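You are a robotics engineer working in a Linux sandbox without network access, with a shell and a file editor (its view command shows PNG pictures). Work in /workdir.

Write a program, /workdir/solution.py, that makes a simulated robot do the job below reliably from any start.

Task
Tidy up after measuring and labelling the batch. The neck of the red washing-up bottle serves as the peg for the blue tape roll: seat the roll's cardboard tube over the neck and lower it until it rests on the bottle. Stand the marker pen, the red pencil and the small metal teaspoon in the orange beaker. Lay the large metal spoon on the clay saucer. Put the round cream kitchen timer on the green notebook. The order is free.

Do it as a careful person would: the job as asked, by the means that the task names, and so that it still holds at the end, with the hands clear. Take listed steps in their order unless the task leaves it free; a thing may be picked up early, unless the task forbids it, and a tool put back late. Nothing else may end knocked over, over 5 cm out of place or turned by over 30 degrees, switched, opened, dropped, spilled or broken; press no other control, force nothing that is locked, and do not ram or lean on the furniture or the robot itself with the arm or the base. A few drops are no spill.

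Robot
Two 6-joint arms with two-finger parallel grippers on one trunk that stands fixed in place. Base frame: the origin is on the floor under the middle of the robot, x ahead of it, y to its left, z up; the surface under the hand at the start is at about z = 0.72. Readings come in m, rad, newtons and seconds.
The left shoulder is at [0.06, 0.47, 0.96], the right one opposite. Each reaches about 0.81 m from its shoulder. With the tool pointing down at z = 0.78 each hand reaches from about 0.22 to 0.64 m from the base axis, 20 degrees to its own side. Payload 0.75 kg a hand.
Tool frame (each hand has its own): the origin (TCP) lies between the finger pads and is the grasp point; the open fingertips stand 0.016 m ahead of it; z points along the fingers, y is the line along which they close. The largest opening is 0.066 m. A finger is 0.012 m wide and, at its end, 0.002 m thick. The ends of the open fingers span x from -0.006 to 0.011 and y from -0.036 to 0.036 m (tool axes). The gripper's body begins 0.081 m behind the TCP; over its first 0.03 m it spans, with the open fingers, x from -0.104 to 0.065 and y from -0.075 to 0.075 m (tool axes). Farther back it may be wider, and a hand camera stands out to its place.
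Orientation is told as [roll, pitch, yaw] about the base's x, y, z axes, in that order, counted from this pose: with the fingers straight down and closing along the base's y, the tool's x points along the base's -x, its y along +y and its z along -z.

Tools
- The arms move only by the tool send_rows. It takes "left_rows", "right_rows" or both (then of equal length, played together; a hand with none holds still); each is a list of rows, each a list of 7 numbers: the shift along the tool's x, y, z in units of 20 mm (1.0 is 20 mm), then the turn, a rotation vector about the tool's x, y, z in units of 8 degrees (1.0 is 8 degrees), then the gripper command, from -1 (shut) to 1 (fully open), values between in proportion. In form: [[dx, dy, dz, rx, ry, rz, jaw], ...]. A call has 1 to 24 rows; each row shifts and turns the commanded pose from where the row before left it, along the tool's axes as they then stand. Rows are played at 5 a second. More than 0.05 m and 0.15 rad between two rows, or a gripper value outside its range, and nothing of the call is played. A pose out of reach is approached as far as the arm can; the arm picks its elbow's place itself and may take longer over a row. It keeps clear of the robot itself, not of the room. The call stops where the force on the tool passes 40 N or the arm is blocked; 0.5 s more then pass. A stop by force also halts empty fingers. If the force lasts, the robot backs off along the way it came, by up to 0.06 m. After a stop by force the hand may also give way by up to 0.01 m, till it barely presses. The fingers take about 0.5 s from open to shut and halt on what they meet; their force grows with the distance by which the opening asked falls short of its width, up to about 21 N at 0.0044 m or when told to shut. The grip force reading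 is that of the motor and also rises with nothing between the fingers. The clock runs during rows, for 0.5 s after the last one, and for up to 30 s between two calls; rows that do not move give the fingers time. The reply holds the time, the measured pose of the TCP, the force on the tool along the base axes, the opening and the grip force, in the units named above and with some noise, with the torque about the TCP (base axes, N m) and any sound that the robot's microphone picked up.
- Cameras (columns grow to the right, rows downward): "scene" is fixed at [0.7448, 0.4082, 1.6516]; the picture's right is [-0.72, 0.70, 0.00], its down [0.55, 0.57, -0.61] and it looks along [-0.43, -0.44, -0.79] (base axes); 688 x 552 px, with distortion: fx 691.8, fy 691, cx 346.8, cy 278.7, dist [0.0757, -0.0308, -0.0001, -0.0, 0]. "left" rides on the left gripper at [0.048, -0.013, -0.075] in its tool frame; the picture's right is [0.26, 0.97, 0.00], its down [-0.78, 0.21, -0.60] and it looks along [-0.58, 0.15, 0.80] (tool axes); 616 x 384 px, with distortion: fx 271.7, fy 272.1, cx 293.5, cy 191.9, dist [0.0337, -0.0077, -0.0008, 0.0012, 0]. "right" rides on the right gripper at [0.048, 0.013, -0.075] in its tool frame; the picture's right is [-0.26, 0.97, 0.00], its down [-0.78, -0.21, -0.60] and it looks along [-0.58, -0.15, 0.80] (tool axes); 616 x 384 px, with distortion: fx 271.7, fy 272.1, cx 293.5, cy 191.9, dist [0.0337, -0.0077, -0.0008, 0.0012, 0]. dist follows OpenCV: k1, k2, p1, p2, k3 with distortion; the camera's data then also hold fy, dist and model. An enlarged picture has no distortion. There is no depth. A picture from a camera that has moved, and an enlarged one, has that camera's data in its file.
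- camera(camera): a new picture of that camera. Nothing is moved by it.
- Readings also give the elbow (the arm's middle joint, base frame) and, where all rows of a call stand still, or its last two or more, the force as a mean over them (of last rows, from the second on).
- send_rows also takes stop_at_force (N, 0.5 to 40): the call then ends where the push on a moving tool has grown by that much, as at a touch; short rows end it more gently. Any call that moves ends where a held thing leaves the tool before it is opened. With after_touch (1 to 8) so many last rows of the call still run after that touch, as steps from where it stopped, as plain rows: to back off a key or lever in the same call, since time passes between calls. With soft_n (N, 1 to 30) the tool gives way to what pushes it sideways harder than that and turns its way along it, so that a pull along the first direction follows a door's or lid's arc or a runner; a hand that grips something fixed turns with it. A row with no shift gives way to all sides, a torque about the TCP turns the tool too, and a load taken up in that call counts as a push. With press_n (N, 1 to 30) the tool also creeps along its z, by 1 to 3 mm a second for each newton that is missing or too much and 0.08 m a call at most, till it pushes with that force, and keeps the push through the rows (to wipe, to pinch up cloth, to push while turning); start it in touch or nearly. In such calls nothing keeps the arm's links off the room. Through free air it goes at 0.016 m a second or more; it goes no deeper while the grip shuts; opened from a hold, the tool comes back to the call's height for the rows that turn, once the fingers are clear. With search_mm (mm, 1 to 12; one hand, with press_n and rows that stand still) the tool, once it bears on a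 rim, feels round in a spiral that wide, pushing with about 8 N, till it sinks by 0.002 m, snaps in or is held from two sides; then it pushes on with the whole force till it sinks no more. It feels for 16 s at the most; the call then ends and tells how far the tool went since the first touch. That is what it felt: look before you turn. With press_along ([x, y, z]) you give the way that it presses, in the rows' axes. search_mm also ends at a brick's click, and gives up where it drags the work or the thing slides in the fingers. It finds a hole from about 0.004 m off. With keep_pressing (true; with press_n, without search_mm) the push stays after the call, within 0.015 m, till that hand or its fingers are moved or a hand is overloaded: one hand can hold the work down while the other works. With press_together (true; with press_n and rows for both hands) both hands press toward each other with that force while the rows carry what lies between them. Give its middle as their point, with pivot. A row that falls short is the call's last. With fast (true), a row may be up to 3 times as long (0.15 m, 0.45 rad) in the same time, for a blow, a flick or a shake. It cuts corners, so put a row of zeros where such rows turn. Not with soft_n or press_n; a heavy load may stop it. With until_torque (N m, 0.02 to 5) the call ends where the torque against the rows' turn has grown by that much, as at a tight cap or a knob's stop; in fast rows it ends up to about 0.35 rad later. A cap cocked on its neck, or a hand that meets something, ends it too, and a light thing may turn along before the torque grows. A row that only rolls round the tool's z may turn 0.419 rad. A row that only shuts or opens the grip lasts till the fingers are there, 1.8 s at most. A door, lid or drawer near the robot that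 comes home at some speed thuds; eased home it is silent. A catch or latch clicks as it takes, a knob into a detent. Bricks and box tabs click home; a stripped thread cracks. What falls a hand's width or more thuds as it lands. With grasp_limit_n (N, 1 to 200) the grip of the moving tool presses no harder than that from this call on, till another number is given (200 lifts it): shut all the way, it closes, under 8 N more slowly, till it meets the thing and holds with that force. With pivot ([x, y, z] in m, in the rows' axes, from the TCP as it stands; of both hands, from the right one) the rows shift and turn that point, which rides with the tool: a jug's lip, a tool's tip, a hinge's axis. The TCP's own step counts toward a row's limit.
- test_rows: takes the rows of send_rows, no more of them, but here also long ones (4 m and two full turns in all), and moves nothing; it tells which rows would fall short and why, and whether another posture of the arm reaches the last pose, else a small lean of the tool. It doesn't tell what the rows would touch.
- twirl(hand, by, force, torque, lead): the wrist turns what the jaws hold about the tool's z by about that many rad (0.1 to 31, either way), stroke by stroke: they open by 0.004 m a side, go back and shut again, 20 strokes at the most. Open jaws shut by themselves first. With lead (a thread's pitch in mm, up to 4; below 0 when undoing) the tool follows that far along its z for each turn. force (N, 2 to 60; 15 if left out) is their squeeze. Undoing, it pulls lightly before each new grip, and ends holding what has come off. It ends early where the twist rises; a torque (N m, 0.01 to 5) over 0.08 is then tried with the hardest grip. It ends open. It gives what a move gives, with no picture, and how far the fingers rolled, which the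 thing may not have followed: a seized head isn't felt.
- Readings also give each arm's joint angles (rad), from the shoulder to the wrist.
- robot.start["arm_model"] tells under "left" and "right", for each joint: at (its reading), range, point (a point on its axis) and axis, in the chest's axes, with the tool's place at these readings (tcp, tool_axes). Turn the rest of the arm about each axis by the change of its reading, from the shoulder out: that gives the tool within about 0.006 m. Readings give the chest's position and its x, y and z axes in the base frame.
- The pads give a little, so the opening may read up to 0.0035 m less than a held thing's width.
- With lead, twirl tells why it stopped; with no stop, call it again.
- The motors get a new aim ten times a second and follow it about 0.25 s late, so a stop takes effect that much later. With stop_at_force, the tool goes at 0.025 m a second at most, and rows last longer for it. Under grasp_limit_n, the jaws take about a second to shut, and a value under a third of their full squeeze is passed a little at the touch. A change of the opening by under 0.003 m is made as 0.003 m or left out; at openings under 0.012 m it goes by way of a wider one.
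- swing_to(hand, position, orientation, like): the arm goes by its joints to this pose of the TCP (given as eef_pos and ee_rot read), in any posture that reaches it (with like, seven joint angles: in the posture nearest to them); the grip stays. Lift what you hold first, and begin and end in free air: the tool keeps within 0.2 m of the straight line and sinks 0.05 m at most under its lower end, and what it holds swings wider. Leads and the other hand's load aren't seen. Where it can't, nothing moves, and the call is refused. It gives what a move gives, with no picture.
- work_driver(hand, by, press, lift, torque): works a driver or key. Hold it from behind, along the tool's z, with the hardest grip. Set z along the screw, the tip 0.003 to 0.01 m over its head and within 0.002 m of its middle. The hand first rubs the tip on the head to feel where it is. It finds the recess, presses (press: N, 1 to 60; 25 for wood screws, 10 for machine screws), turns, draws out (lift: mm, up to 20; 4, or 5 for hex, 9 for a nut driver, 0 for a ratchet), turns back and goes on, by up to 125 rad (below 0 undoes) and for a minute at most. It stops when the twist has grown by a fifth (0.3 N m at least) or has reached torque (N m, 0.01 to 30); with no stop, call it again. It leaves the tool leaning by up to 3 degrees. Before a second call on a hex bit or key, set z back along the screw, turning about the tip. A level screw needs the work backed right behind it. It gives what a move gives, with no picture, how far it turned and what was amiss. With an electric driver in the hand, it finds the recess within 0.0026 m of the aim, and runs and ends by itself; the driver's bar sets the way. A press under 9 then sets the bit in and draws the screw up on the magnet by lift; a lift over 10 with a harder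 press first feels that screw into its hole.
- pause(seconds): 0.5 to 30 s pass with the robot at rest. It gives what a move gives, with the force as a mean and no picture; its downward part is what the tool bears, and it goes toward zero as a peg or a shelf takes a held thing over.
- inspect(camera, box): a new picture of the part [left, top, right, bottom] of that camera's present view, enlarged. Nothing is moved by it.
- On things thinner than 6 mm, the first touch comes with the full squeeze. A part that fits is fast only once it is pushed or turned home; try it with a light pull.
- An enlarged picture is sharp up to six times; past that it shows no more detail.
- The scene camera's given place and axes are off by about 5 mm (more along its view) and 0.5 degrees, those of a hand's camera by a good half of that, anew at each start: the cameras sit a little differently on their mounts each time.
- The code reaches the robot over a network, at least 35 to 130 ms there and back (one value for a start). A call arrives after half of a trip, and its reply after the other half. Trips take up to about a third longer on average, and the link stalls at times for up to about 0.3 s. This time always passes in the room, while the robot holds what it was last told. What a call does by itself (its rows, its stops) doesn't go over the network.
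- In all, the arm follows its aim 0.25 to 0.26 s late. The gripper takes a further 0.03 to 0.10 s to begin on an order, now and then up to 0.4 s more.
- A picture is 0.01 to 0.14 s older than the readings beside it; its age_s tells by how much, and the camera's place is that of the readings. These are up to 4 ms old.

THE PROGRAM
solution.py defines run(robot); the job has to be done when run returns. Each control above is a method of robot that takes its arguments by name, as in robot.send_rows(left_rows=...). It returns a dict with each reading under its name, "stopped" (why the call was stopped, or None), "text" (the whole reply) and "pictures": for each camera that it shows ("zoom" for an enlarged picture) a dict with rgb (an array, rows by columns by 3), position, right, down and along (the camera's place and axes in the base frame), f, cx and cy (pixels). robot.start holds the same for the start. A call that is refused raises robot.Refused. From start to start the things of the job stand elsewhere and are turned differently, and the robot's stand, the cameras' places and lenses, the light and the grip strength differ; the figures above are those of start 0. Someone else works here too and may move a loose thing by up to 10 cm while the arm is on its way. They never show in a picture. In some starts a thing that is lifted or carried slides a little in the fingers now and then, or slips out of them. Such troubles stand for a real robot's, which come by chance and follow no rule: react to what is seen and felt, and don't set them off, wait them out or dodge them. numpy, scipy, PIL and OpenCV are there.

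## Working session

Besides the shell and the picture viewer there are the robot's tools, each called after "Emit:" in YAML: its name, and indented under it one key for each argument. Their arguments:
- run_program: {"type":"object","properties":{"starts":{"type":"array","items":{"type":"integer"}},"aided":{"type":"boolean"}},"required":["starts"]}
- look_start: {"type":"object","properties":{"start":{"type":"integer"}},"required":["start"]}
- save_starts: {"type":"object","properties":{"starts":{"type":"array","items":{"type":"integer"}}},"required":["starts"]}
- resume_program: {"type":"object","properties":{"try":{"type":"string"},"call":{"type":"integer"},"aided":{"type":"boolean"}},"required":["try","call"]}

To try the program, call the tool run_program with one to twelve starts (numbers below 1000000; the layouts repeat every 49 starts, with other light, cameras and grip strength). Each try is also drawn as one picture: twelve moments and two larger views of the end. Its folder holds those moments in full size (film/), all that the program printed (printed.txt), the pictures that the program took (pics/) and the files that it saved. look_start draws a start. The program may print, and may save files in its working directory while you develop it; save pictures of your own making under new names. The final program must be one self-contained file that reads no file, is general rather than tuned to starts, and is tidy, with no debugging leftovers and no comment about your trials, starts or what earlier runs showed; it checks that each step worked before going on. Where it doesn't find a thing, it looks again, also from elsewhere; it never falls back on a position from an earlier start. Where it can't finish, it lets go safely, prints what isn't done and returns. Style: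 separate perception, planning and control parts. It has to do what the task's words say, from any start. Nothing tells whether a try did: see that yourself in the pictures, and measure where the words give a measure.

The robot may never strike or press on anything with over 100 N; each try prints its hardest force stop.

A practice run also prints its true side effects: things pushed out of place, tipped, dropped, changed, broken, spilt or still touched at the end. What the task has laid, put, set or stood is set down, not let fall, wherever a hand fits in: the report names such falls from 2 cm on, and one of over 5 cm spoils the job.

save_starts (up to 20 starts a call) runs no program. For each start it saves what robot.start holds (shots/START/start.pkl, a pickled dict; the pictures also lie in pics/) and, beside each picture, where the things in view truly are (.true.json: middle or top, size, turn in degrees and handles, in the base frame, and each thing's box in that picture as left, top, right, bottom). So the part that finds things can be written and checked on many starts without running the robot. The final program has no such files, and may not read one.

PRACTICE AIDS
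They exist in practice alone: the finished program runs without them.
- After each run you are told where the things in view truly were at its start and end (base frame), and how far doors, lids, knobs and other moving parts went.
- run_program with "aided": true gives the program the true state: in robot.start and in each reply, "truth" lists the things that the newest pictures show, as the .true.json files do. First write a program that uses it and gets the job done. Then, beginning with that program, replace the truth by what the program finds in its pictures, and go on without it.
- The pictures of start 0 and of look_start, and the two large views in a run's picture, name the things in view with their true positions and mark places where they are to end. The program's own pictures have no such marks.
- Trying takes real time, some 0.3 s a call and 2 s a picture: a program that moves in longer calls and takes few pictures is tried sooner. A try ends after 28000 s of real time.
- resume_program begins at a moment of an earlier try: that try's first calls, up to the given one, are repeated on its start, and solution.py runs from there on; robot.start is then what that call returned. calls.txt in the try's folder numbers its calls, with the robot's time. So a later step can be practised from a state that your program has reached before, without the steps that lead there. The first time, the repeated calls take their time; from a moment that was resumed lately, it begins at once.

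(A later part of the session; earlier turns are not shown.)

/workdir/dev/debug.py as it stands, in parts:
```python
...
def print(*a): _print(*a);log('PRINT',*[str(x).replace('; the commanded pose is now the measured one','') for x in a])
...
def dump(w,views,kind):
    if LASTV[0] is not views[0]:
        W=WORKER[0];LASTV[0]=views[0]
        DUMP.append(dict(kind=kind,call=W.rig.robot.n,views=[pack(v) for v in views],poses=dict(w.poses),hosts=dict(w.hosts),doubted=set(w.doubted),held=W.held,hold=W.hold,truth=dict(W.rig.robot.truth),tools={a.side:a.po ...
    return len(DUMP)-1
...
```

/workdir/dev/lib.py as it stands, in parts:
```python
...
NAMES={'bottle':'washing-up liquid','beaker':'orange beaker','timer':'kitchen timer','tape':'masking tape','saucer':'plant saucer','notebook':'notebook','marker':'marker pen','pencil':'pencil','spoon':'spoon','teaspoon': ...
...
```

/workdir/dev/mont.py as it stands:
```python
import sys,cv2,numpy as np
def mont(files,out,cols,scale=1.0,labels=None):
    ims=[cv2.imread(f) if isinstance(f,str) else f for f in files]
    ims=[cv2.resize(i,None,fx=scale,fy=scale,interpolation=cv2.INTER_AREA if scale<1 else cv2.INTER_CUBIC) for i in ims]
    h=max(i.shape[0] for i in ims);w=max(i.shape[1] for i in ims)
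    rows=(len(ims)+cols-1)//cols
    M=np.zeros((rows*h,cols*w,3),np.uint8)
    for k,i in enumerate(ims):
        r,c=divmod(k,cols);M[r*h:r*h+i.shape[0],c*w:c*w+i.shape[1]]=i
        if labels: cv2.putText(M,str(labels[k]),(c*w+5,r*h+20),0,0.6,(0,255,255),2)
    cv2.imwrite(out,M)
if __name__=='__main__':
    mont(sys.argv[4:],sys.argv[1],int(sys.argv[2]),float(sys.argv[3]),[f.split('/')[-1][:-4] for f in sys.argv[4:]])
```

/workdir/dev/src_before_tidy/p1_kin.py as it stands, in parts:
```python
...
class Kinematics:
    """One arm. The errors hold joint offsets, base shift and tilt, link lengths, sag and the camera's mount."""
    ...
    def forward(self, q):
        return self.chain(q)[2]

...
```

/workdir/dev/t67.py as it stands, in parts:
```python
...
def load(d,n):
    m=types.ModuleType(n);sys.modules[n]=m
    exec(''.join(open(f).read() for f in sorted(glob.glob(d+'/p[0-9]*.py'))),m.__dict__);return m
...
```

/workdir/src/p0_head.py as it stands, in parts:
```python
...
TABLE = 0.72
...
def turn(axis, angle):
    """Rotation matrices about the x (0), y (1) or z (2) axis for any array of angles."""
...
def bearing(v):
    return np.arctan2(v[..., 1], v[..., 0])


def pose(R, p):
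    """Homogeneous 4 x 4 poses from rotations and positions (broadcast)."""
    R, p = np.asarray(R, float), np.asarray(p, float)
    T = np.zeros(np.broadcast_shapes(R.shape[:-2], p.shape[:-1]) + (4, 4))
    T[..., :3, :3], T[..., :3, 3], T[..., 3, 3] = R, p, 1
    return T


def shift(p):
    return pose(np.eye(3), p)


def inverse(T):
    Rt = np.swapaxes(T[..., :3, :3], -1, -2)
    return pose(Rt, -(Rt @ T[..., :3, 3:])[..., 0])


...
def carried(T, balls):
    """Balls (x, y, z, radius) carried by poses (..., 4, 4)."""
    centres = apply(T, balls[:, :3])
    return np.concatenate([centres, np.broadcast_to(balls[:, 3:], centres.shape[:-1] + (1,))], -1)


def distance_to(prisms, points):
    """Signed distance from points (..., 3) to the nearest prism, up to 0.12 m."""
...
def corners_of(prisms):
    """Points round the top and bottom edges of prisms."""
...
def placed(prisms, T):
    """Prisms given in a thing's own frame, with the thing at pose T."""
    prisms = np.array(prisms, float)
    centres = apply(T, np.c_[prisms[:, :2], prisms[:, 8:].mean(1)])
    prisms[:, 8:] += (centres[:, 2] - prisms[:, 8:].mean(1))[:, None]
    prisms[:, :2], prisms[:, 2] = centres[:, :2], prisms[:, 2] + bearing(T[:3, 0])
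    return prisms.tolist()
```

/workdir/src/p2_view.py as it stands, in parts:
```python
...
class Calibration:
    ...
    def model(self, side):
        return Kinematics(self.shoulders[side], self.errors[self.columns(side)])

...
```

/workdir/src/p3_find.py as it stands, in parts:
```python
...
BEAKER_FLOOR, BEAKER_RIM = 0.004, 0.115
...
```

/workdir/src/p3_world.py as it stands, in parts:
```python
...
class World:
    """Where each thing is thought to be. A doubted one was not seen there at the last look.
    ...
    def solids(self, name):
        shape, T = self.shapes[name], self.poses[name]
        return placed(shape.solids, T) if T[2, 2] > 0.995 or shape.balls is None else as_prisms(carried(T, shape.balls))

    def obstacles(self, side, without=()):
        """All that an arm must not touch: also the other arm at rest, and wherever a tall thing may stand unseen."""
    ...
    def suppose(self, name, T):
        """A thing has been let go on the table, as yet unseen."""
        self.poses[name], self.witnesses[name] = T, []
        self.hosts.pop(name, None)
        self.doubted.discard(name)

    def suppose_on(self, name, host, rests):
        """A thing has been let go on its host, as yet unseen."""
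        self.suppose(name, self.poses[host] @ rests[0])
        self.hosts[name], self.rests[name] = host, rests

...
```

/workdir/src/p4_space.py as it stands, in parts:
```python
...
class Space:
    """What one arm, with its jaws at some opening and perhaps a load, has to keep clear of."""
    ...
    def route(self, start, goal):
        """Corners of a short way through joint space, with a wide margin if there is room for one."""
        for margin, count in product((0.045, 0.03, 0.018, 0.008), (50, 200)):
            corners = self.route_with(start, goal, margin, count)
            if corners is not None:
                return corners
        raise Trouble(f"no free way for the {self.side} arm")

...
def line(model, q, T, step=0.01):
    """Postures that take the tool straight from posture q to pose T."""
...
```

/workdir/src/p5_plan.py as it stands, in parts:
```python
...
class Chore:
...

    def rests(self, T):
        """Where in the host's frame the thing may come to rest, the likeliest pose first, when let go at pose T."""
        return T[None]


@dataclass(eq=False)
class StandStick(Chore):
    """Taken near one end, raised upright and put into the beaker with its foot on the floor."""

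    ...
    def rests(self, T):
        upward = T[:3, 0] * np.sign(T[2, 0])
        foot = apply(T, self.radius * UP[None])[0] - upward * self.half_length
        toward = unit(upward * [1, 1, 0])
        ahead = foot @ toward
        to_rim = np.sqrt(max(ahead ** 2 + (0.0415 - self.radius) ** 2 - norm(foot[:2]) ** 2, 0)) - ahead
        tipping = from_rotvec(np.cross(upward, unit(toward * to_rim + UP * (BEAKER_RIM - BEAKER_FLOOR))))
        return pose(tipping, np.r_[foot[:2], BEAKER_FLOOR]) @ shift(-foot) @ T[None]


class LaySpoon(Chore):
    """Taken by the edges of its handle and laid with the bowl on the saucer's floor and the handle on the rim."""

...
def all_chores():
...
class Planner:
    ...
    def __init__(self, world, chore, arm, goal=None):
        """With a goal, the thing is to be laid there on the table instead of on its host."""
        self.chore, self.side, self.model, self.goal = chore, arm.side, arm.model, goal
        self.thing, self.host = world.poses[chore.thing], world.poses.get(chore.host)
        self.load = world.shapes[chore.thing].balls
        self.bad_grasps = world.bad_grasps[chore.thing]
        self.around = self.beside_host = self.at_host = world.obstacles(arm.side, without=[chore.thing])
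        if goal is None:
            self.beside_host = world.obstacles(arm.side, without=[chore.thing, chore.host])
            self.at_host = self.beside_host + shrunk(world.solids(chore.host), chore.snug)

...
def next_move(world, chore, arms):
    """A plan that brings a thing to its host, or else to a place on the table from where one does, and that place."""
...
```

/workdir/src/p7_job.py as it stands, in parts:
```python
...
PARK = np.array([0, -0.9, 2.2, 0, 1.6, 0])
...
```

```bash
cd /workdir && cat > dev/t73.py <<'E'
import json,glob,collections,pickle
import numpy as np
L={}
for s in range(36):
    seen={}
    for f in glob.glob(f'/workdir/shots/{s}/pics/*.true.json'):
        for t in json.load(open(f))['things']: seen[t['name']]=t
    L[s]=seen
pickle.dump(L,open('/workdir/dev/layouts.pkl','wb'))
def c(t): return np.array((t.get('centre') or t.get('top'))[:2])
def reach(p): return min(np.hypot(p[0]-.06,p[1]-.47),np.hypot(p[0]-.06,p[1]+.47))
for s,seen in L.items():
    v=seen.get('white bottle cap') or seen.get('big vinegar bottle')
    print(s,c(v) if v else None,*[f"{k[:6]} {c(seen[k])} {reach(c(seen[k])):.3f}" for k in ('washing-up liquid','orange beaker','kitchen timer') if k in seen])
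E
python dev/t73.py
```

```text
0 None washin [ 0.597 -0.007] 0.709 orange [ 0.55 -0.12] 0.602 kitche [ 0.396 -0.296] 0.378
1 [ 0.731 -0.207] washin [0.591 0.235] 0.581 orange [0.579 0.025] 0.684 kitche [ 0.533 -0.183] 0.553
2 [ 0.681 -0.257] washin [0.573 0.044] 0.667 orange [ 0.5  -0.07] 0.595 kitche [ 0.453 -0.201] 0.476
3 [ 0.731 -0.307] washin [0.566 0.087] 0.635 orange [ 0.618 -0.088] 0.676 kitche [ 0.512 -0.241] 0.507
4 None washin [0.632 0.099] 0.682 orange [ 0.574 -0.027] 0.679 kitche [ 0.545 -0.234] 0.539
5 None washin [0.666 0.095] 0.713 orange [ 0.578 -0.016] 0.689 kitche [ 0.511 -0.165] 0.544
6 [ 0.731 -0.307] washin [0.595 0.147] 0.625 orange [ 0.558 -0.001] 0.684 kitche [ 0.488 -0.305] 0.459
7 None washin [0.634 0.097] 0.685 orange [ 0.491 -0.099] 0.569 kitche [ 0.536 -0.259] 0.521
8 None washin [0.5   0.183] 0.525 orange [0.552 0.028] 0.661 kitche [ 0.472 -0.186] 0.500
9 None washin [0.631 0.211] 0.627 orange [0.644 0.067] 0.710 kitche [ 0.518 -0.261] 0.503
10 None washin [0.601 0.129] 0.640 orange [ 0.616 -0.092] 0.672 kitche [ 0.505 -0.226] 0.508
11 None washin [0.568 0.19 ] 0.580 orange [0.509 0.033] 0.627 kitche [ 0.542 -0.121] 0.595
12 None washin [0.56  0.197] 0.570 orange [0.62  0.065] 0.691 kitche [ 0.488 -0.21 ] 0.501
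13 [ 0.731 -0.307] washin [0.565 0.024] 0.674 orange [ 0.574 -0.105] 0.630 kitche [ 0.544 -0.348] 0.499
14 [ 0.781 -0.257] washin [0.527 0.099] 0.596 orange [ 0.593 -0.001] 0.710 kitche [ 0.563 -0.207] 0.568
15 [ 0.731 -0.357] washin [0.621 0.038] 0.708 orange [ 0.575 -0.122] 0.622 kitche [ 0.528 -0.287] 0.503
16 None washin [0.667 0.152] 0.685 orange [ 0.616 -0.053] 0.695 kitche [ 0.543 -0.255] 0.529
17 None washin [0.527 0.184] 0.548 orange [0.638 0.054] 0.712 kitche [ 0.443 -0.092] 0.538
18 None washin [ 0.536 -0.03 ] 0.648 orange [ 0.657 -0.123] 0.691 kitche [ 0.539 -0.268] 0.520
19 [ 0.731 -0.307] washin [ 0.517 -0.01 ] 0.648 orange [ 0.637 -0.099] 0.686 kitche [ 0.452 -0.285] 0.433
20 None washin [0.663 0.094] 0.711 orange [ 0.547 -0.008] 0.671 kitche [ 0.508 -0.256] 0.496
21 [ 0.731 -0.357] washin [ 0.579 -0.009] 0.694 orange [ 0.577 -0.145] 0.611 kitche [ 0.524 -0.406] 0.468
22 [ 0.731 -0.307] washin [ 0.54  -0.045] 0.641 orange [ 0.67  -0.076] 0.726 kitche [ 0.514 -0.236] 0.511
23 None washin [0.562 0.234] 0.555 orange [0.657 0.045] 0.733 kitche [ 0.513 -0.152] 0.553
24 [ 0.731 -0.307] washin [0.629 0.097] 0.680 orange [ 0.557 -0.06 ] 0.644 kitche [ 0.512 -0.331] 0.473
25 [ 0.781 -0.307] washin [0.639 0.137] 0.668 orange [ 0.642 -0.027] 0.731 kitche [ 0.574 -0.234] 0.566
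26 None washin [0.617 0.227] 0.608 orange [0.663 0.062] 0.728 kitche [ 0.496 -0.206] 0.510
27 None washin [0.635 0.126] 0.670 orange [0.564 0.01 ] 0.682 kitche [ 0.544 -0.182] 0.563
28 None washin [0.658 0.124] 0.691 orange [ 0.706 -0.121] 0.734 kitche [ 0.531 -0.219] 0.534
29 [ 0.731 -0.357] washin [0.549 0.053] 0.643 orange [ 0.598 -0.084] 0.662 kitche [ 0.486 -0.411] 0.430
30 None washin [0.656 0.154] 0.675 orange [0.552 0.012] 0.672 kitche [ 0.472 -0.216] 0.484
31 [ 0.731 -0.257] washin [0.652 0.043] 0.730 orange [ 0.518 -0.135] 0.567 kitche [ 0.547 -0.255] 0.532
32 None washin [0.593 0.106] 0.645 orange [ 0.561 -0.061] 0.647 kitche [ 0.514 -0.346] 0.471
33 None washin [0.711 0.132] 0.734 orange [ 0.628 -0.057] 0.702 kitche [ 0.592 -0.28 ] 0.565
34 None washin [ 0.629 -0.004] 0.735 orange [ 0.615 -0.113] 0.660 kitche [ 0.556 -0.258] 0.539
35 [ 0.731 -0.357] washin [0.614 0.018] 0.715 orange [ 0.634 -0.134] 0.665 kitche [ 0.521 -0.364] 0.473
```

```bash
cd /workdir && grep -l "next_move" dev/*.py; cat > dev/t74.py <<'E'
import os,sys
os.environ['OMP_NUM_THREADS']='1';os.environ['OPENBLAS_NUM_THREADS']='1'
from lib import *
import types,time,multiprocessing as mp
L=pickle.load(open('/workdir/dev/layouts.pkl','rb'))
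arms=[types.SimpleNamespace(side=s,model=Kinematics([0.06,y,0.96])) for s,y in (('left',.47),('right',-.47))]
def reach(p): return min(np.hypot(p[0]-.06,p[1]-.47),np.hypot(p[0]-.06,p[1]+.47))
def layout(seed):
    r=np.random.default_rng(seed);w=World();w.unexplored=set()
    vx,vy=r.choice([.681,.731,.731,.781]),r.choice([-.207,-.257,-.307,-.357])
    w.poses['vinegar']=shift([vx,vy,TABLE]);w.poses['basin']=shift([vx-.04,vy-.285,TABLE])
    for k in ('bottle','beaker','notebook','saucer','tape','timer','spoon','marker','pencil','teaspoon'):
        for _ in range(500):
            t=L[r.integers(36)].get(NAMES[k])
            if not t: continue
            p=np.array(t['centre'][:2])+r.normal(0,0.015,2)
            yaw=np.radians(t['yaw']+r.normal(0,10)) if k=='spoon' else r.uniform(-np.pi,np.pi)
            T=pose(turn(2,yaw),[*p,TABLE])
            if reach(p)>0.745 or p[0]<0.21: continue
            pts=np.vstack([corners_of(placed(w.shapes[k].solids,T))]+([carried(T,w.shapes[k].balls)[:,:3]] if w.shapes[k].balls is not None else []))
            pts[:,2]=TABLE+0.003
            others=[[*s[:6],-1,*s[7:]] for o in w.poses for s in w.solids(o)]
            if distance_to(others,pts).min()>0.015 and pts[:,0].min()>0.18: break
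        else: return layout(seed+100000)
        w.poses[k]=T
    return w
def job(seed):
    w=layout(seed);out=[];todo=all_chores();t0=time.time()
    for rnd in range(2):
        for c in list(todo):
            try:
                for _ in range(3):
                    plan,goal=next_move(w,c,arms)
                    a=arms[plan.side=='right'];load=carried(plan.hold,w.shapes[c.thing].balls)
                    Space(a.side,a.model,w.obstacles(a.side)).route(PARK,plan.taking[0])
                    Space(a.side,a.model,w.obstacles(a.side,[c.thing]),0.01,load).route(plan.taking[-1],plan.setting[0])
                    if goal is None:
                        on=inverse(w.poses[c.host])@a.model.forward(plan.setting[-3])@plan.hold
                        w.suppose_on(c.thing,c.host,c.rests(on))
                    else: w.suppose(c.thing,goal)
                    Space(a.side,a.model,w.obstacles(a.side),c.loosened).route(plan.setting[-1],PARK)
                    out.append(f"{c.thing[:4]}{'*' if goal is not None else ''}:{plan.cost:.1f}")
                    if goal is None: todo.remove(c);break
            except Trouble as e: out.append(f'[{c.thing}: {e}]')
    return seed,'FAIL' if todo else 'ok',' '.join(out),round(time.time()-t0)
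if __name__=='__main__':
    with mp.Pool(2) as p:
        for r in p.imap(job,range(int(sys.argv[1]),int(sys.argv[2]))): print(*r,flush=True)
E
cd dev; time python t74.py 0 50
```

```text
0 ok time:0.3 tape:1.1 spoo:1.4 teas*:0.4 teas:0.9 mark*:0.0 mark:2.2 penc:1.6 49
1 ok time:0.3 tape:1.2 spoo:0.1 teas:0.2 mark:2.4 penc:0.9 17
2 ok time:0.3 tape:1.2 spoo:0.1 teas:0.2 mark:2.5 penc:1.1 16
3 ok time:0.3 tape:1.1 spoo:1.2 teas:0.4 mark:1.3 penc:1.1 16
4 ok time:0.3 tape:2.9 spoo:1.5 teas:0.2 mark:3.0 penc:1.1 17
5 ok time:0.3 tape:1.0 spoo:2.2 teas:0.2 mark:1.3 penc:1.2 16
6 ok time:0.3 tape:1.1 spoo:0.1 teas*:0.1 teas:1.2 mark:2.9 penc:2.3 28
7 ok time:0.3 tape:1.1 spoo:3.7 teas:0.2 mark:1.4 penc:1.1 19
8 ok time:0.3 tape:1.3 spoo:0.2 teas:0.6 mark:2.3 penc:1.3 16
9 ok time:0.3 tape:1.0 spoo:0.1 [teaspoon: no arm has a way to move the teaspoon] mark:0.2 penc:0.6 teas*:2.5 teas:2.0 99
10 ok time:0.3 tape:1.2 spoo:2.2 teas:0.4 mark:2.5 penc:1.0 14
11 ok time:0.3 tape:2.2 spoo:1.3 teas:0.3 mark:2.3 penc:0.9 15
12 ok time:0.3 tape:1.3 spoo:2.1 teas:0.3 mark:3.9 penc:0.8 23
13 ok time:0.4 tape:1.1 spoo:0.1 teas:0.2 mark:2.5 penc:0.7 14
14 ok time:0.3 tape:1.0 spoo:0.6 teas:1.1 mark:0.8 penc:1.3 21
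15 ok time:0.3 tape:1.1 spoo:1.9 teas:1.0 mark:2.4 penc:0.7 17
16 ok time:0.3 tape:1.1 spoo:0.9 teas:1.6 mark:0.5 penc:0.4 17
17 ok time:0.3 tape:1.1 spoo:1.5 teas:0.2 mark:3.2 penc:1.0 24
18 ok time:0.3 tape:1.1 spoo:0.2 teas:0.5 mark:2.3 penc:1.2 15
19 ok time:0.4 tape:1.4 spoo:1.4 teas:0.4 mark:2.0 penc:0.7 16
20 ok time:0.3 tape:1.1 spoo:0.1 teas:2.0 mark:2.0 penc:0.7 15
21 ok time:0.3 tape:1.1 spoo:1.2 teas:0.3 mark:2.4 penc:1.1 16
22 ok time:0.3 tape:1.1 spoo:1.7 teas*:1.7 teas:0.2 mark:2.2 penc:1.4 35
23 FAIL time:0.3 tape:1.6 spoo:0.1 [teaspoon: no arm has a way to move the teaspoon] mark:1.2 penc:0.3 [teaspoon: no arm has a way to move the teaspoon] 171
24 ok time:0.3 tape:1.3 spoo:2.4 teas:0.2 mark:2.2 penc:1.0 16
25 ok time:0.3 tape:1.1 spoo:0.1 teas:1.6 mark:2.0 penc:0.8 15
26 ok time:0.3 tape:1.2 spoo:0.2 teas:0.4 mark:2.7 penc:1.1 14
27 ok time:0.3 tape:1.8 spoo:2.0 teas:0.2 mark:1.2 penc:1.0 14
28 ok time:0.3 tape:1.1 spoo:0.1 teas:0.2 mark:2.3 penc:0.8 17
29 ok time:0.3 tape:1.2 spoo:0.2 teas:0.3 mark:1.2 penc:0.8 16
30 ok time:0.3 tape:1.1 spoo:2.4 teas:0.2 mark:1.7 penc:0.9 15
31 ok time:0.3 tape:1.1 spoo:0.9 teas*:1.7 teas:0.8 mark:2.4 penc:0.9 33
Still running in the background as job /tmp/bash_jobs.1000/2a4c68b3272a (pid 31852).
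```

```bash
cd /workdir/dev; tail -19 /tmp/bash_jobs.1000/2a4c68b3272a/stdout; cat > t75.py <<'E'
from t74 import *
def show(seeds):
    ims=[]
    for seed in seeds:
        w=layout(seed);im=np.full((500,700,3),255,np.uint8)
        f=lambda p:(int(350+p[1]*-500*-1),int((p[0])*500))
        for k in w.poses:
            for s in w.solids(k):
                c=corners_of([s])[:24];cv2.polylines(im,[np.array([f(p) for p in c])],True,(0,0,0),1)
            cv2.putText(im,k,f(w.poses[k][:3,3]),0,0.4,(0,0,255),1)
        cv2.line(im,f((0.17,-.7)),f((0.17,.7)),(255,0,0));cv2.putText(im,str(seed),(5,20),0,.6,(0,0,0),1);ims.append(im)
        print(seed,{k:(*T[:2,3].round(3).tolist(),round(float(np.degrees(bearing(T[:3,0]))))) for k,T in w.poses.items()})
    mont(ims,'m.png',2)
if __name__=='__main__': show([int(a) for a in sys.argv[1:]])
E
python t75.py 9 23
```

```text
31 ok time:0.3 tape:1.1 spoo:0.9 teas*:1.7 teas:0.8 mark:2.4 penc:0.9 33
32 FAIL time:0.3 tape:1.5 spoo:1.9 [teaspoon: no arm has a way to move the teaspoon] mark:0.3 penc:0.7 [teaspoon: no arm has a way to move the teaspoon] 169
33 ok time:0.3 tape:1.4 spoo:0.1 teas:0.2 mark:1.6 penc:1.0 16
34 ok time:0.3 tape:1.1 spoo:0.1 teas:2.2 mark:1.1 penc:0.6 16
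35 ok time:0.3 tape:1.1 spoo:1.1 teas:0.2 mark:1.7 penc:1.0 17
36 ok time:0.3 tape:1.6 spoo:0.1 teas:0.2 mark:1.6 penc:0.9 17
37 ok time:0.3 tape:1.2 spoo:1.8 teas:3.2 mark:0.7 penc:1.2 26
38 ok time:0.4 tape:1.1 spoo:1.3 teas:0.2 mark:1.9 penc:1.0 19
39 ok time:0.3 tape:1.5 spoo:0.9 teas:0.2 mark:3.4 penc:1.0 24
40 ok time:0.3 tape:1.2 spoo:1.7 teas:0.2 mark:2.5 penc:0.9 18
41 ok time:0.3 tape:1.1 spoo:1.9 teas:0.4 mark:2.2 penc:1.1 20
42 ok time:0.3 tape:1.4 spoo:0.1 teas:0.2 mark:1.1 penc:0.8 17
43 ok time:0.3 tape:1.1 spoo:1.6 teas:0.5 mark:1.8 penc:0.7 22
44 ok time:0.4 tape:1.2 spoo:1.1 teas*:0.3 teas:2.1 mark*:1.3 mark:2.0 penc:1.8 69
45 ok time:0.3 tape:1.1 spoo:0.2 teas:0.4 mark:1.3 penc:1.0 16
46 ok time:0.3 tape:1.5 spoo:0.1 teas:0.3 mark:2.5 penc:0.7 18
47 ok time:0.3 tape:1.1 spoo:0.3 teas:0.5 mark:2.2 penc:1.3 21
48 ok time:0.3 tape:1.1 spoo:1.7 teas:0.2 mark:1.7 penc:0.9 18
49 ok time:0.3 tape:1.8 spoo:0.1 teas:1.9 mark:2.0 penc:1.0 18
9 {'vinegar': (0.731, -0.357, 0), 'basin': (0.691, -0.642, 0), 'bottle': (0.604, 0.006, 78), 'beaker': (0.537, -0.15, -157), 'notebook': (0.362, -0.41, 174), 'saucer': (0.456, 0.37, -72), 'tape': (0.467, 0.01, 102), 'timer': (0.533, -0.377, 152), 'spoon': (0.282, 0.12, -110), 'marker': (0.381, -0.13, -99), 'pencil': (0.309, -0.167, 102), 'teaspoon': (0.25, -0.191, 80)}
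23 {'vinegar': (0.681, -0.307, 0), 'basin': (0.641, -0.592, 0), 'bottle': (0.62, 0.003, 55), 'beaker': (0.539, -0.128, 45), 'notebook': (0.366, -0.395, 56), 'saucer': (0.427, 0.199, -175), 'tape': (0.392, -0.003, 101), 'timer': (0.426, -0.281, 156), 'spoon': (0.253, 0.225, 103), 'marker': (0.397, 0.107, 178), 'pencil': (0.329, -0.128, -5), 'teaspoon': (0.514, -0.211, -160)}
```

View /workdir/dev/m.png

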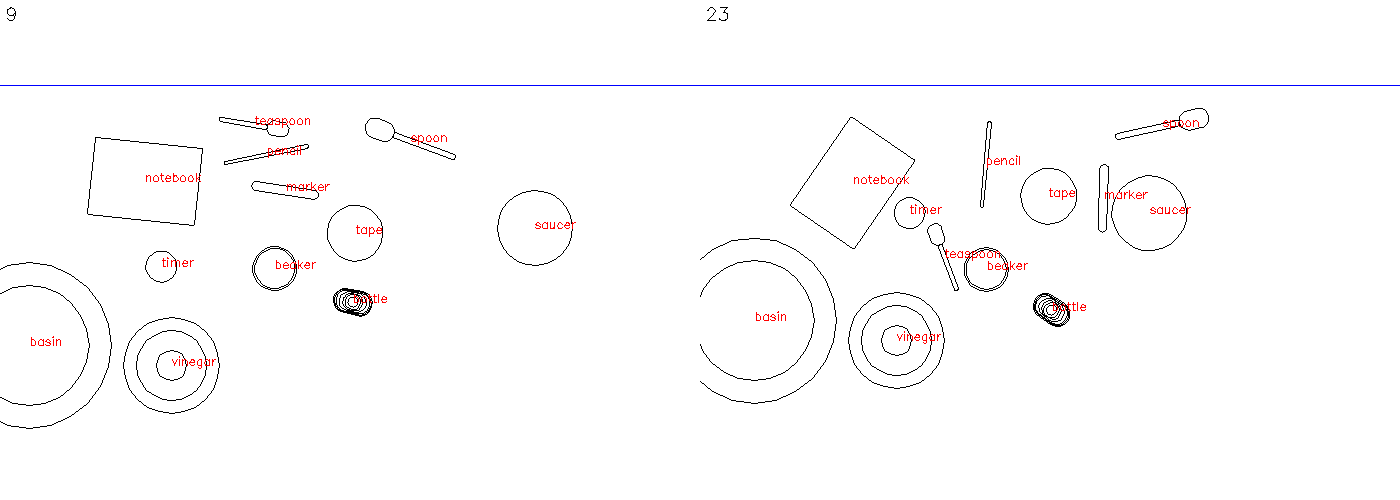

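```bash
cd /workdir && python - <<'E'
p='src/p5_plan.py';s=open(p).read()
s=s.replace('''    def rests(self, T):
        """Where in the host's frame the thing may come to rest, the likeliest pose first, when let go at pose T."""
        return T[None]
''','''    def rests(self, T):
        """Where in the host's frame the thing may come to rest, the likeliest pose first, when let go at pose T."""
        return T[None]

    def as_shift(self):
        """The chore with any hold that will do for bringing the thing to another place on the table."""
        return self
''')
s=s.replace('''        return pose(tipping, np.r_[foot[:2], BEAKER_FLOOR]) @ shift(-foot) @ T[None]
''','''        return pose(tipping, np.r_[foot[:2], BEAKER_FLOOR]) @ shift(-foot) @ T[None]

    def as_shift(self):
        return replace(self, insets=(self.insets[0], 1.15 * self.half_length))
''')
s=s.replace('''        self.chore, self.side, self.model, self.goal = chore, arm.side, arm.model, goal
''','''        self.chore = chore if goal is None else chore.as_shift()
        self.side, self.model, self.goal = arm.side, arm.model, goal
''')
open(p,'w').write(s)
E
cd dev; python t75.py 32 44; python - <<'E'
from t74 import *
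with mp.Pool(2) as p:
    for r in p.imap(job,[9,23,32,44,0,6]): print(*r,flush=True)
E
```

```text
32 {'vinegar': (0.781, -0.207, 0), 'basin': (0.741, -0.492, 0), 'bottle': (0.656, 0.164, 67), 'beaker': (0.52, 0.017, 62), 'notebook': (0.315, -0.407, -33), 'saucer': (0.42, 0.306, -165), 'tape': (0.352, 0.119, 146), 'timer': (0.487, -0.214, 166), 'spoon': (0.231, 0.156, 86), 'marker': (0.361, -0.125, 90), 'pencil': (0.306, -0.035, 44), 'teaspoon': (0.471, -0.065, -77)}
44 {'vinegar': (0.731, -0.207, 0), 'basin': (0.691, -0.492, 0), 'bottle': (0.554, 0.07, -122), 'beaker': (0.653, 0.061, -58), 'notebook': (0.323, -0.378, -32), 'saucer': (0.446, 0.259, 78), 'tape': (0.371, 0.109, 9), 'timer': (0.522, -0.177, -72), 'spoon': (0.235, 0.05, 102), 'marker': (0.38, -0.127, -139), 'pencil': (0.296, -0.171, 71), 'teaspoon': (0.453, -0.102, -114)}
9 ok time:0.3 tape:1.0 spoo:0.1 teas*:3.1 teas:0.2 mark:2.1 penc:0.9 44
23 ok time:0.3 tape:1.6 spoo:0.1 teas*:0.3 teas:1.9 mark:1.6 penc:0.6 37
32 ok time:0.3 tape:1.5 spoo:1.9 teas*:2.7 teas:0.4 mark:1.9 penc:1.4 30
44 ok time:0.4 tape:1.2 spoo:1.1 teas*:0.3 teas:2.1 mark*:1.2 mark:2.0 penc:1.8 69
0 ok time:0.3 tape:1.1 spoo:1.4 teas*:0.3 teas:0.9 mark*:0.1 mark:2.2 penc:1.6 55
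6 ok time:0.3 tape:1.1 spoo:0.1 teas*:0.1 teas:1.2 mark:2.9 penc:2.3 33
```

View /workdir/dev/m.png

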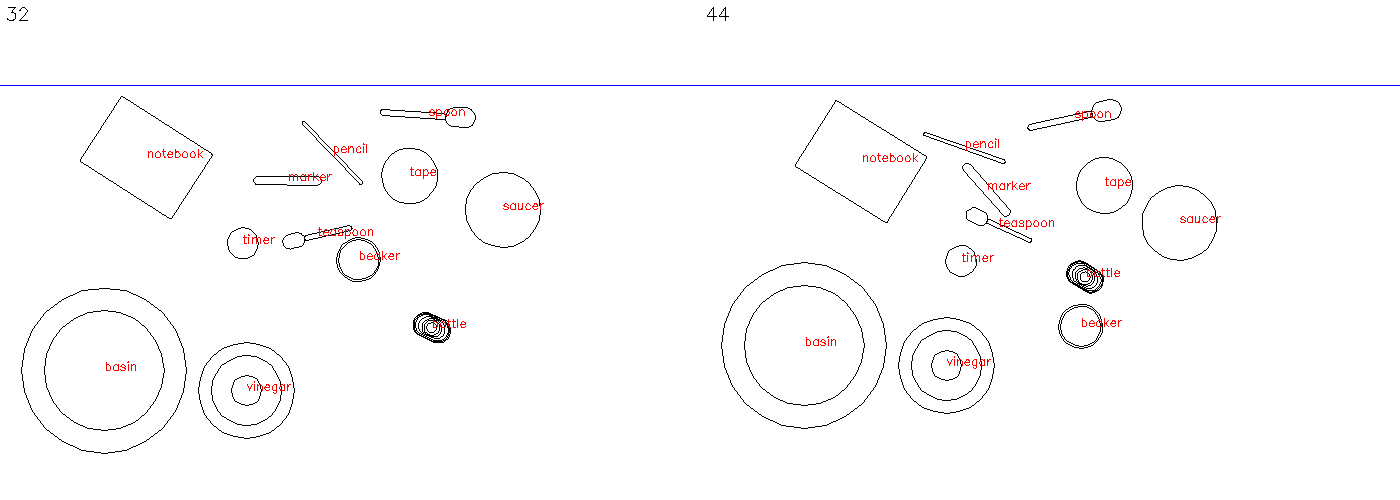

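```bash
cd /workdir/dev; nohup python t74.py 50 250 > mc1.txt 2>&1 &
cd /workdir; cat runs/054_start32/printed.txt; sed -n 112,160p runs/054_start32/calls.txt | cut -c1-110
```

```text
112 192.5 s inspect
113 192.6 s inspect
114 192.7 s inspect
115 201.0 s send_rows
116 202.4 s send_rows
117 202.5 s camera
118 203.3 s inspect
119 204.6 s send_rows
120 206.1 s send_rows
121 206.2 s camera
122 207.0 s inspect
123 208.6 s send_rows
124 209.6 s send_rows
125 210.3 s send_rows
126 211.3 s send_rows
127 212.5 s send_rows
128 214.2 s send_rows
129 216.1 s send_rows
130 218.9 s send_rows
131 220.4 s send_rows
132 220.5 s camera
133 220.9 s inspect
134 222.0 s send_rows
135 222.8 s send_rows
136 223.6 s send_rows
137 225.9 s send_rows
138 226.0 s camera
139 226.3 s inspect
140 227.3 s send_rows
141 228.3 s send_rows
142 229.3 s send_rows
143 230.2 s send_rows
144 231.0 s send_rows
145 232.6 s send_rows
146 233.9 s send_rows
147 235.5 s send_rows
148 240.7 s send_rows
149 242.2 s send_rows
150 242.3 s inspect
151 242.4 s inspect
152 242.4 s inspect
153 242.5 s inspect
154 242.6 s inspect
155 242.7 s inspect
156 242.7 s inspect
157 242.8 s inspect
158 249.6 s send_rows
159 249.6 s camera
160 254.0 s send_rows
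```

```bash
cd /workdir; ls runs/054_start32/pics | grep png | awk -F_ '$1>=112 && $1<=185' | tr '\n' ' '; sed -n 160,200p runs/054_start32/calls.txt | awk '{print $1,$2,$4}' | tr '\n' ';'; cd runs/054_start32/pics; python ../../../dev/mont.py ../../../dev/m.png 4 0.55 118_zoom.png 122_zoom.png 133_zoom.png 139_zoom.png 117_left.png 121_left.png 132_left.png 138_left.png
```

```text
114_right.png 115_zoom.png 130_zoom.png 131_zoom.png 132_zoom.png 133_zoom.png 134_zoom.png 135_zoom.png 136_zoom.png 137_zoom.png 141_left.png 142_zoom.png 145_left.png 146_zoom.png 157_left.png 158_zoom.png 164_left.png 165_zoom.png 177_zoom.png 178_zoom.png 179_zoom.png 180_zoom.png 181_zoom.png 182_zoom.png 183_zoom.png 184_zoom.png 160 254.0 send_rows;161 254.0 camera;162 258.9 send_rows;163 259.0 camera;164 266.4 send_rows;165 267.9 send_rows;166 268.0 inspect;167 268.1 inspect;168 268.1 inspect;169 268.2 inspect;170 268.3 inspect;171 268.3 inspect;172 268.4 inspect;173 268.5 inspect;174 276.3 send_rows;175 276.4 camera;176 277.2 inspect;177 278.5 send_rows;178 280.3 send_rows;179 281.0 send_rows;180 281.1 camera;181 281.8 inspect;182 283.3 send_rows;183 284.2 send_rows;184 285.0 send_rows;185 286.1 send_rows;186 287.3 send_rows;187 289.3 send_rows;188 290.7 send_rows;189 293.7 send_rows;190 294.6 send_rows;191 294.7 camera;192 296.0 inspect;193 297.0 send_rows;194 298.3 send_rows;195 298.4 camera;196 298.9 inspect;197 300.0 send_rows;198 300.9 send_rows;199 301.9 send_rows;200 302.9 send_rows;[ WARN:0@0.015] global loadsave.cpp:275 findDecoder imread_('118_zoom.png'): can't open/read file: check file path/integrity
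[ WARN:0@0.016] global loadsave.cpp:275 findDecoder imread_('122_zoom.png'): can't open/read file: check file path/integrity
[ WARN:0@0.036] global loadsave.cpp:275 findDecoder imread_('139_zoom.png'): can't open/read file: check file path/integrity
[ WARN:0@0.036] global loadsave.cpp:275 findDecoder imread_('117_left.png'): can't open/read file: check file path/integrity
[ WARN:0@0.036] global loadsave.cpp:275 findDecoder imread_('121_left.png'): can't open/read file: check file path/integrity
[ WARN:0@0.036] global loadsave.cpp:275 findDecoder imread_('132_left.png'): can't open/read file: check file path/integrity
[ WARN:0@0.036] global loadsave.cpp:275 findDecoder imread_('138_left.png'): can't open/read file: check file path/integrity
Traceback (most recent call last):
  File "/workdir/runs/054_start32/pics/../../../dev/mont.py", line 13, in <module>
    mont(sys.argv[4:],sys.argv[1],int(sys.argv[2]),float(sys.argv[3]),[f.split('/')[-1][:-4] for f in sys.argv[4:]])
    ~~~~^^^^^^^^^^^^^^^^^^^^^^^^^^^^^^^^^^^^^^^^^^^^^^^^^^^^^^^^^^^^^^^^^^^^^^^^^^^^^^^^^^^^^^^^^^^^^^^^^^^^^^^^^^^^
  File "/workdir/runs/054_start32/pics/../../../dev/mont.py", line 4, in mont
    ims=[cv2.resize(i,None,fx=scale,fy=scale,interpolation=cv2.INTER_AREA if scale<1 else cv2.INTER_CUBIC) for i in ims]
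         ~~~~~~~~~~^^^^^^^^^^^^^^^^^^^^^^^^^^^^^^^^^^^^^^^^^^^^^^^^^^^^^^^^^^^^^^^^^^^^^^^^^^^^^^^^^^^^^^^
cv2.error: OpenCV(4.12.0) /io/opencv/modules/imgproc/src/resize.cpp:4208: error: (-215:Assertion failed) !ssize.empty() in function 'resize'
```

View /workdir/dev/m.png

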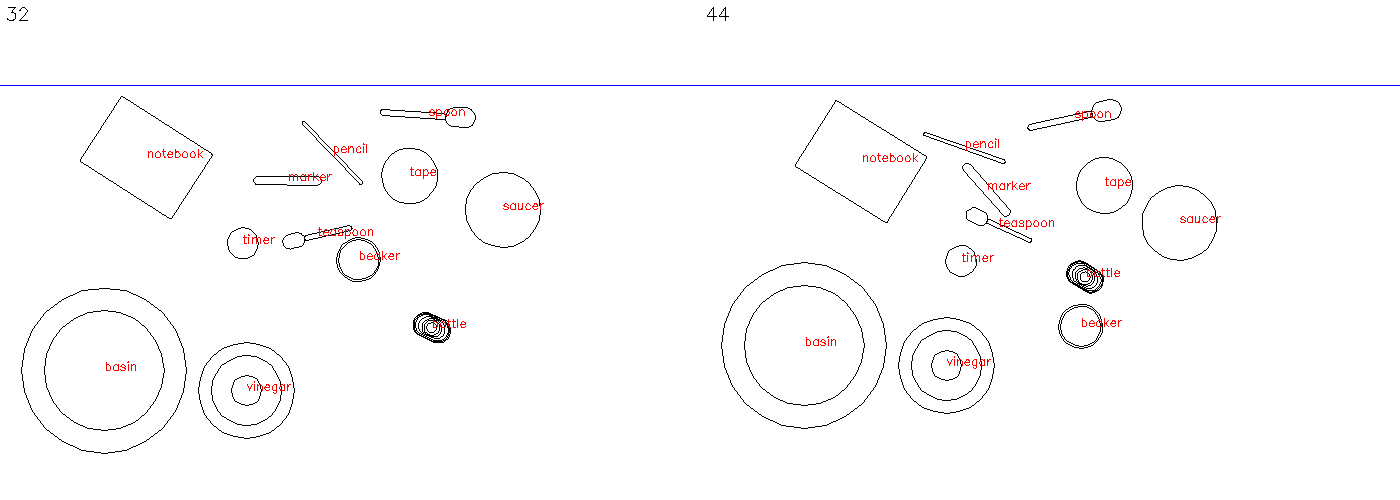

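```bash
cd /workdir/runs/054_start32/pics; python ../../../dev/mont.py ../../../dev/m.png 4 0.55 142_zoom.png 146_zoom.png 158_zoom.png 165_zoom.png 141_left.png 145_left.png 157_left.png 164_left.png 181_zoom.png 182_zoom.png 183_zoom.png 184_zoom.png
```

```text
(no output)
```

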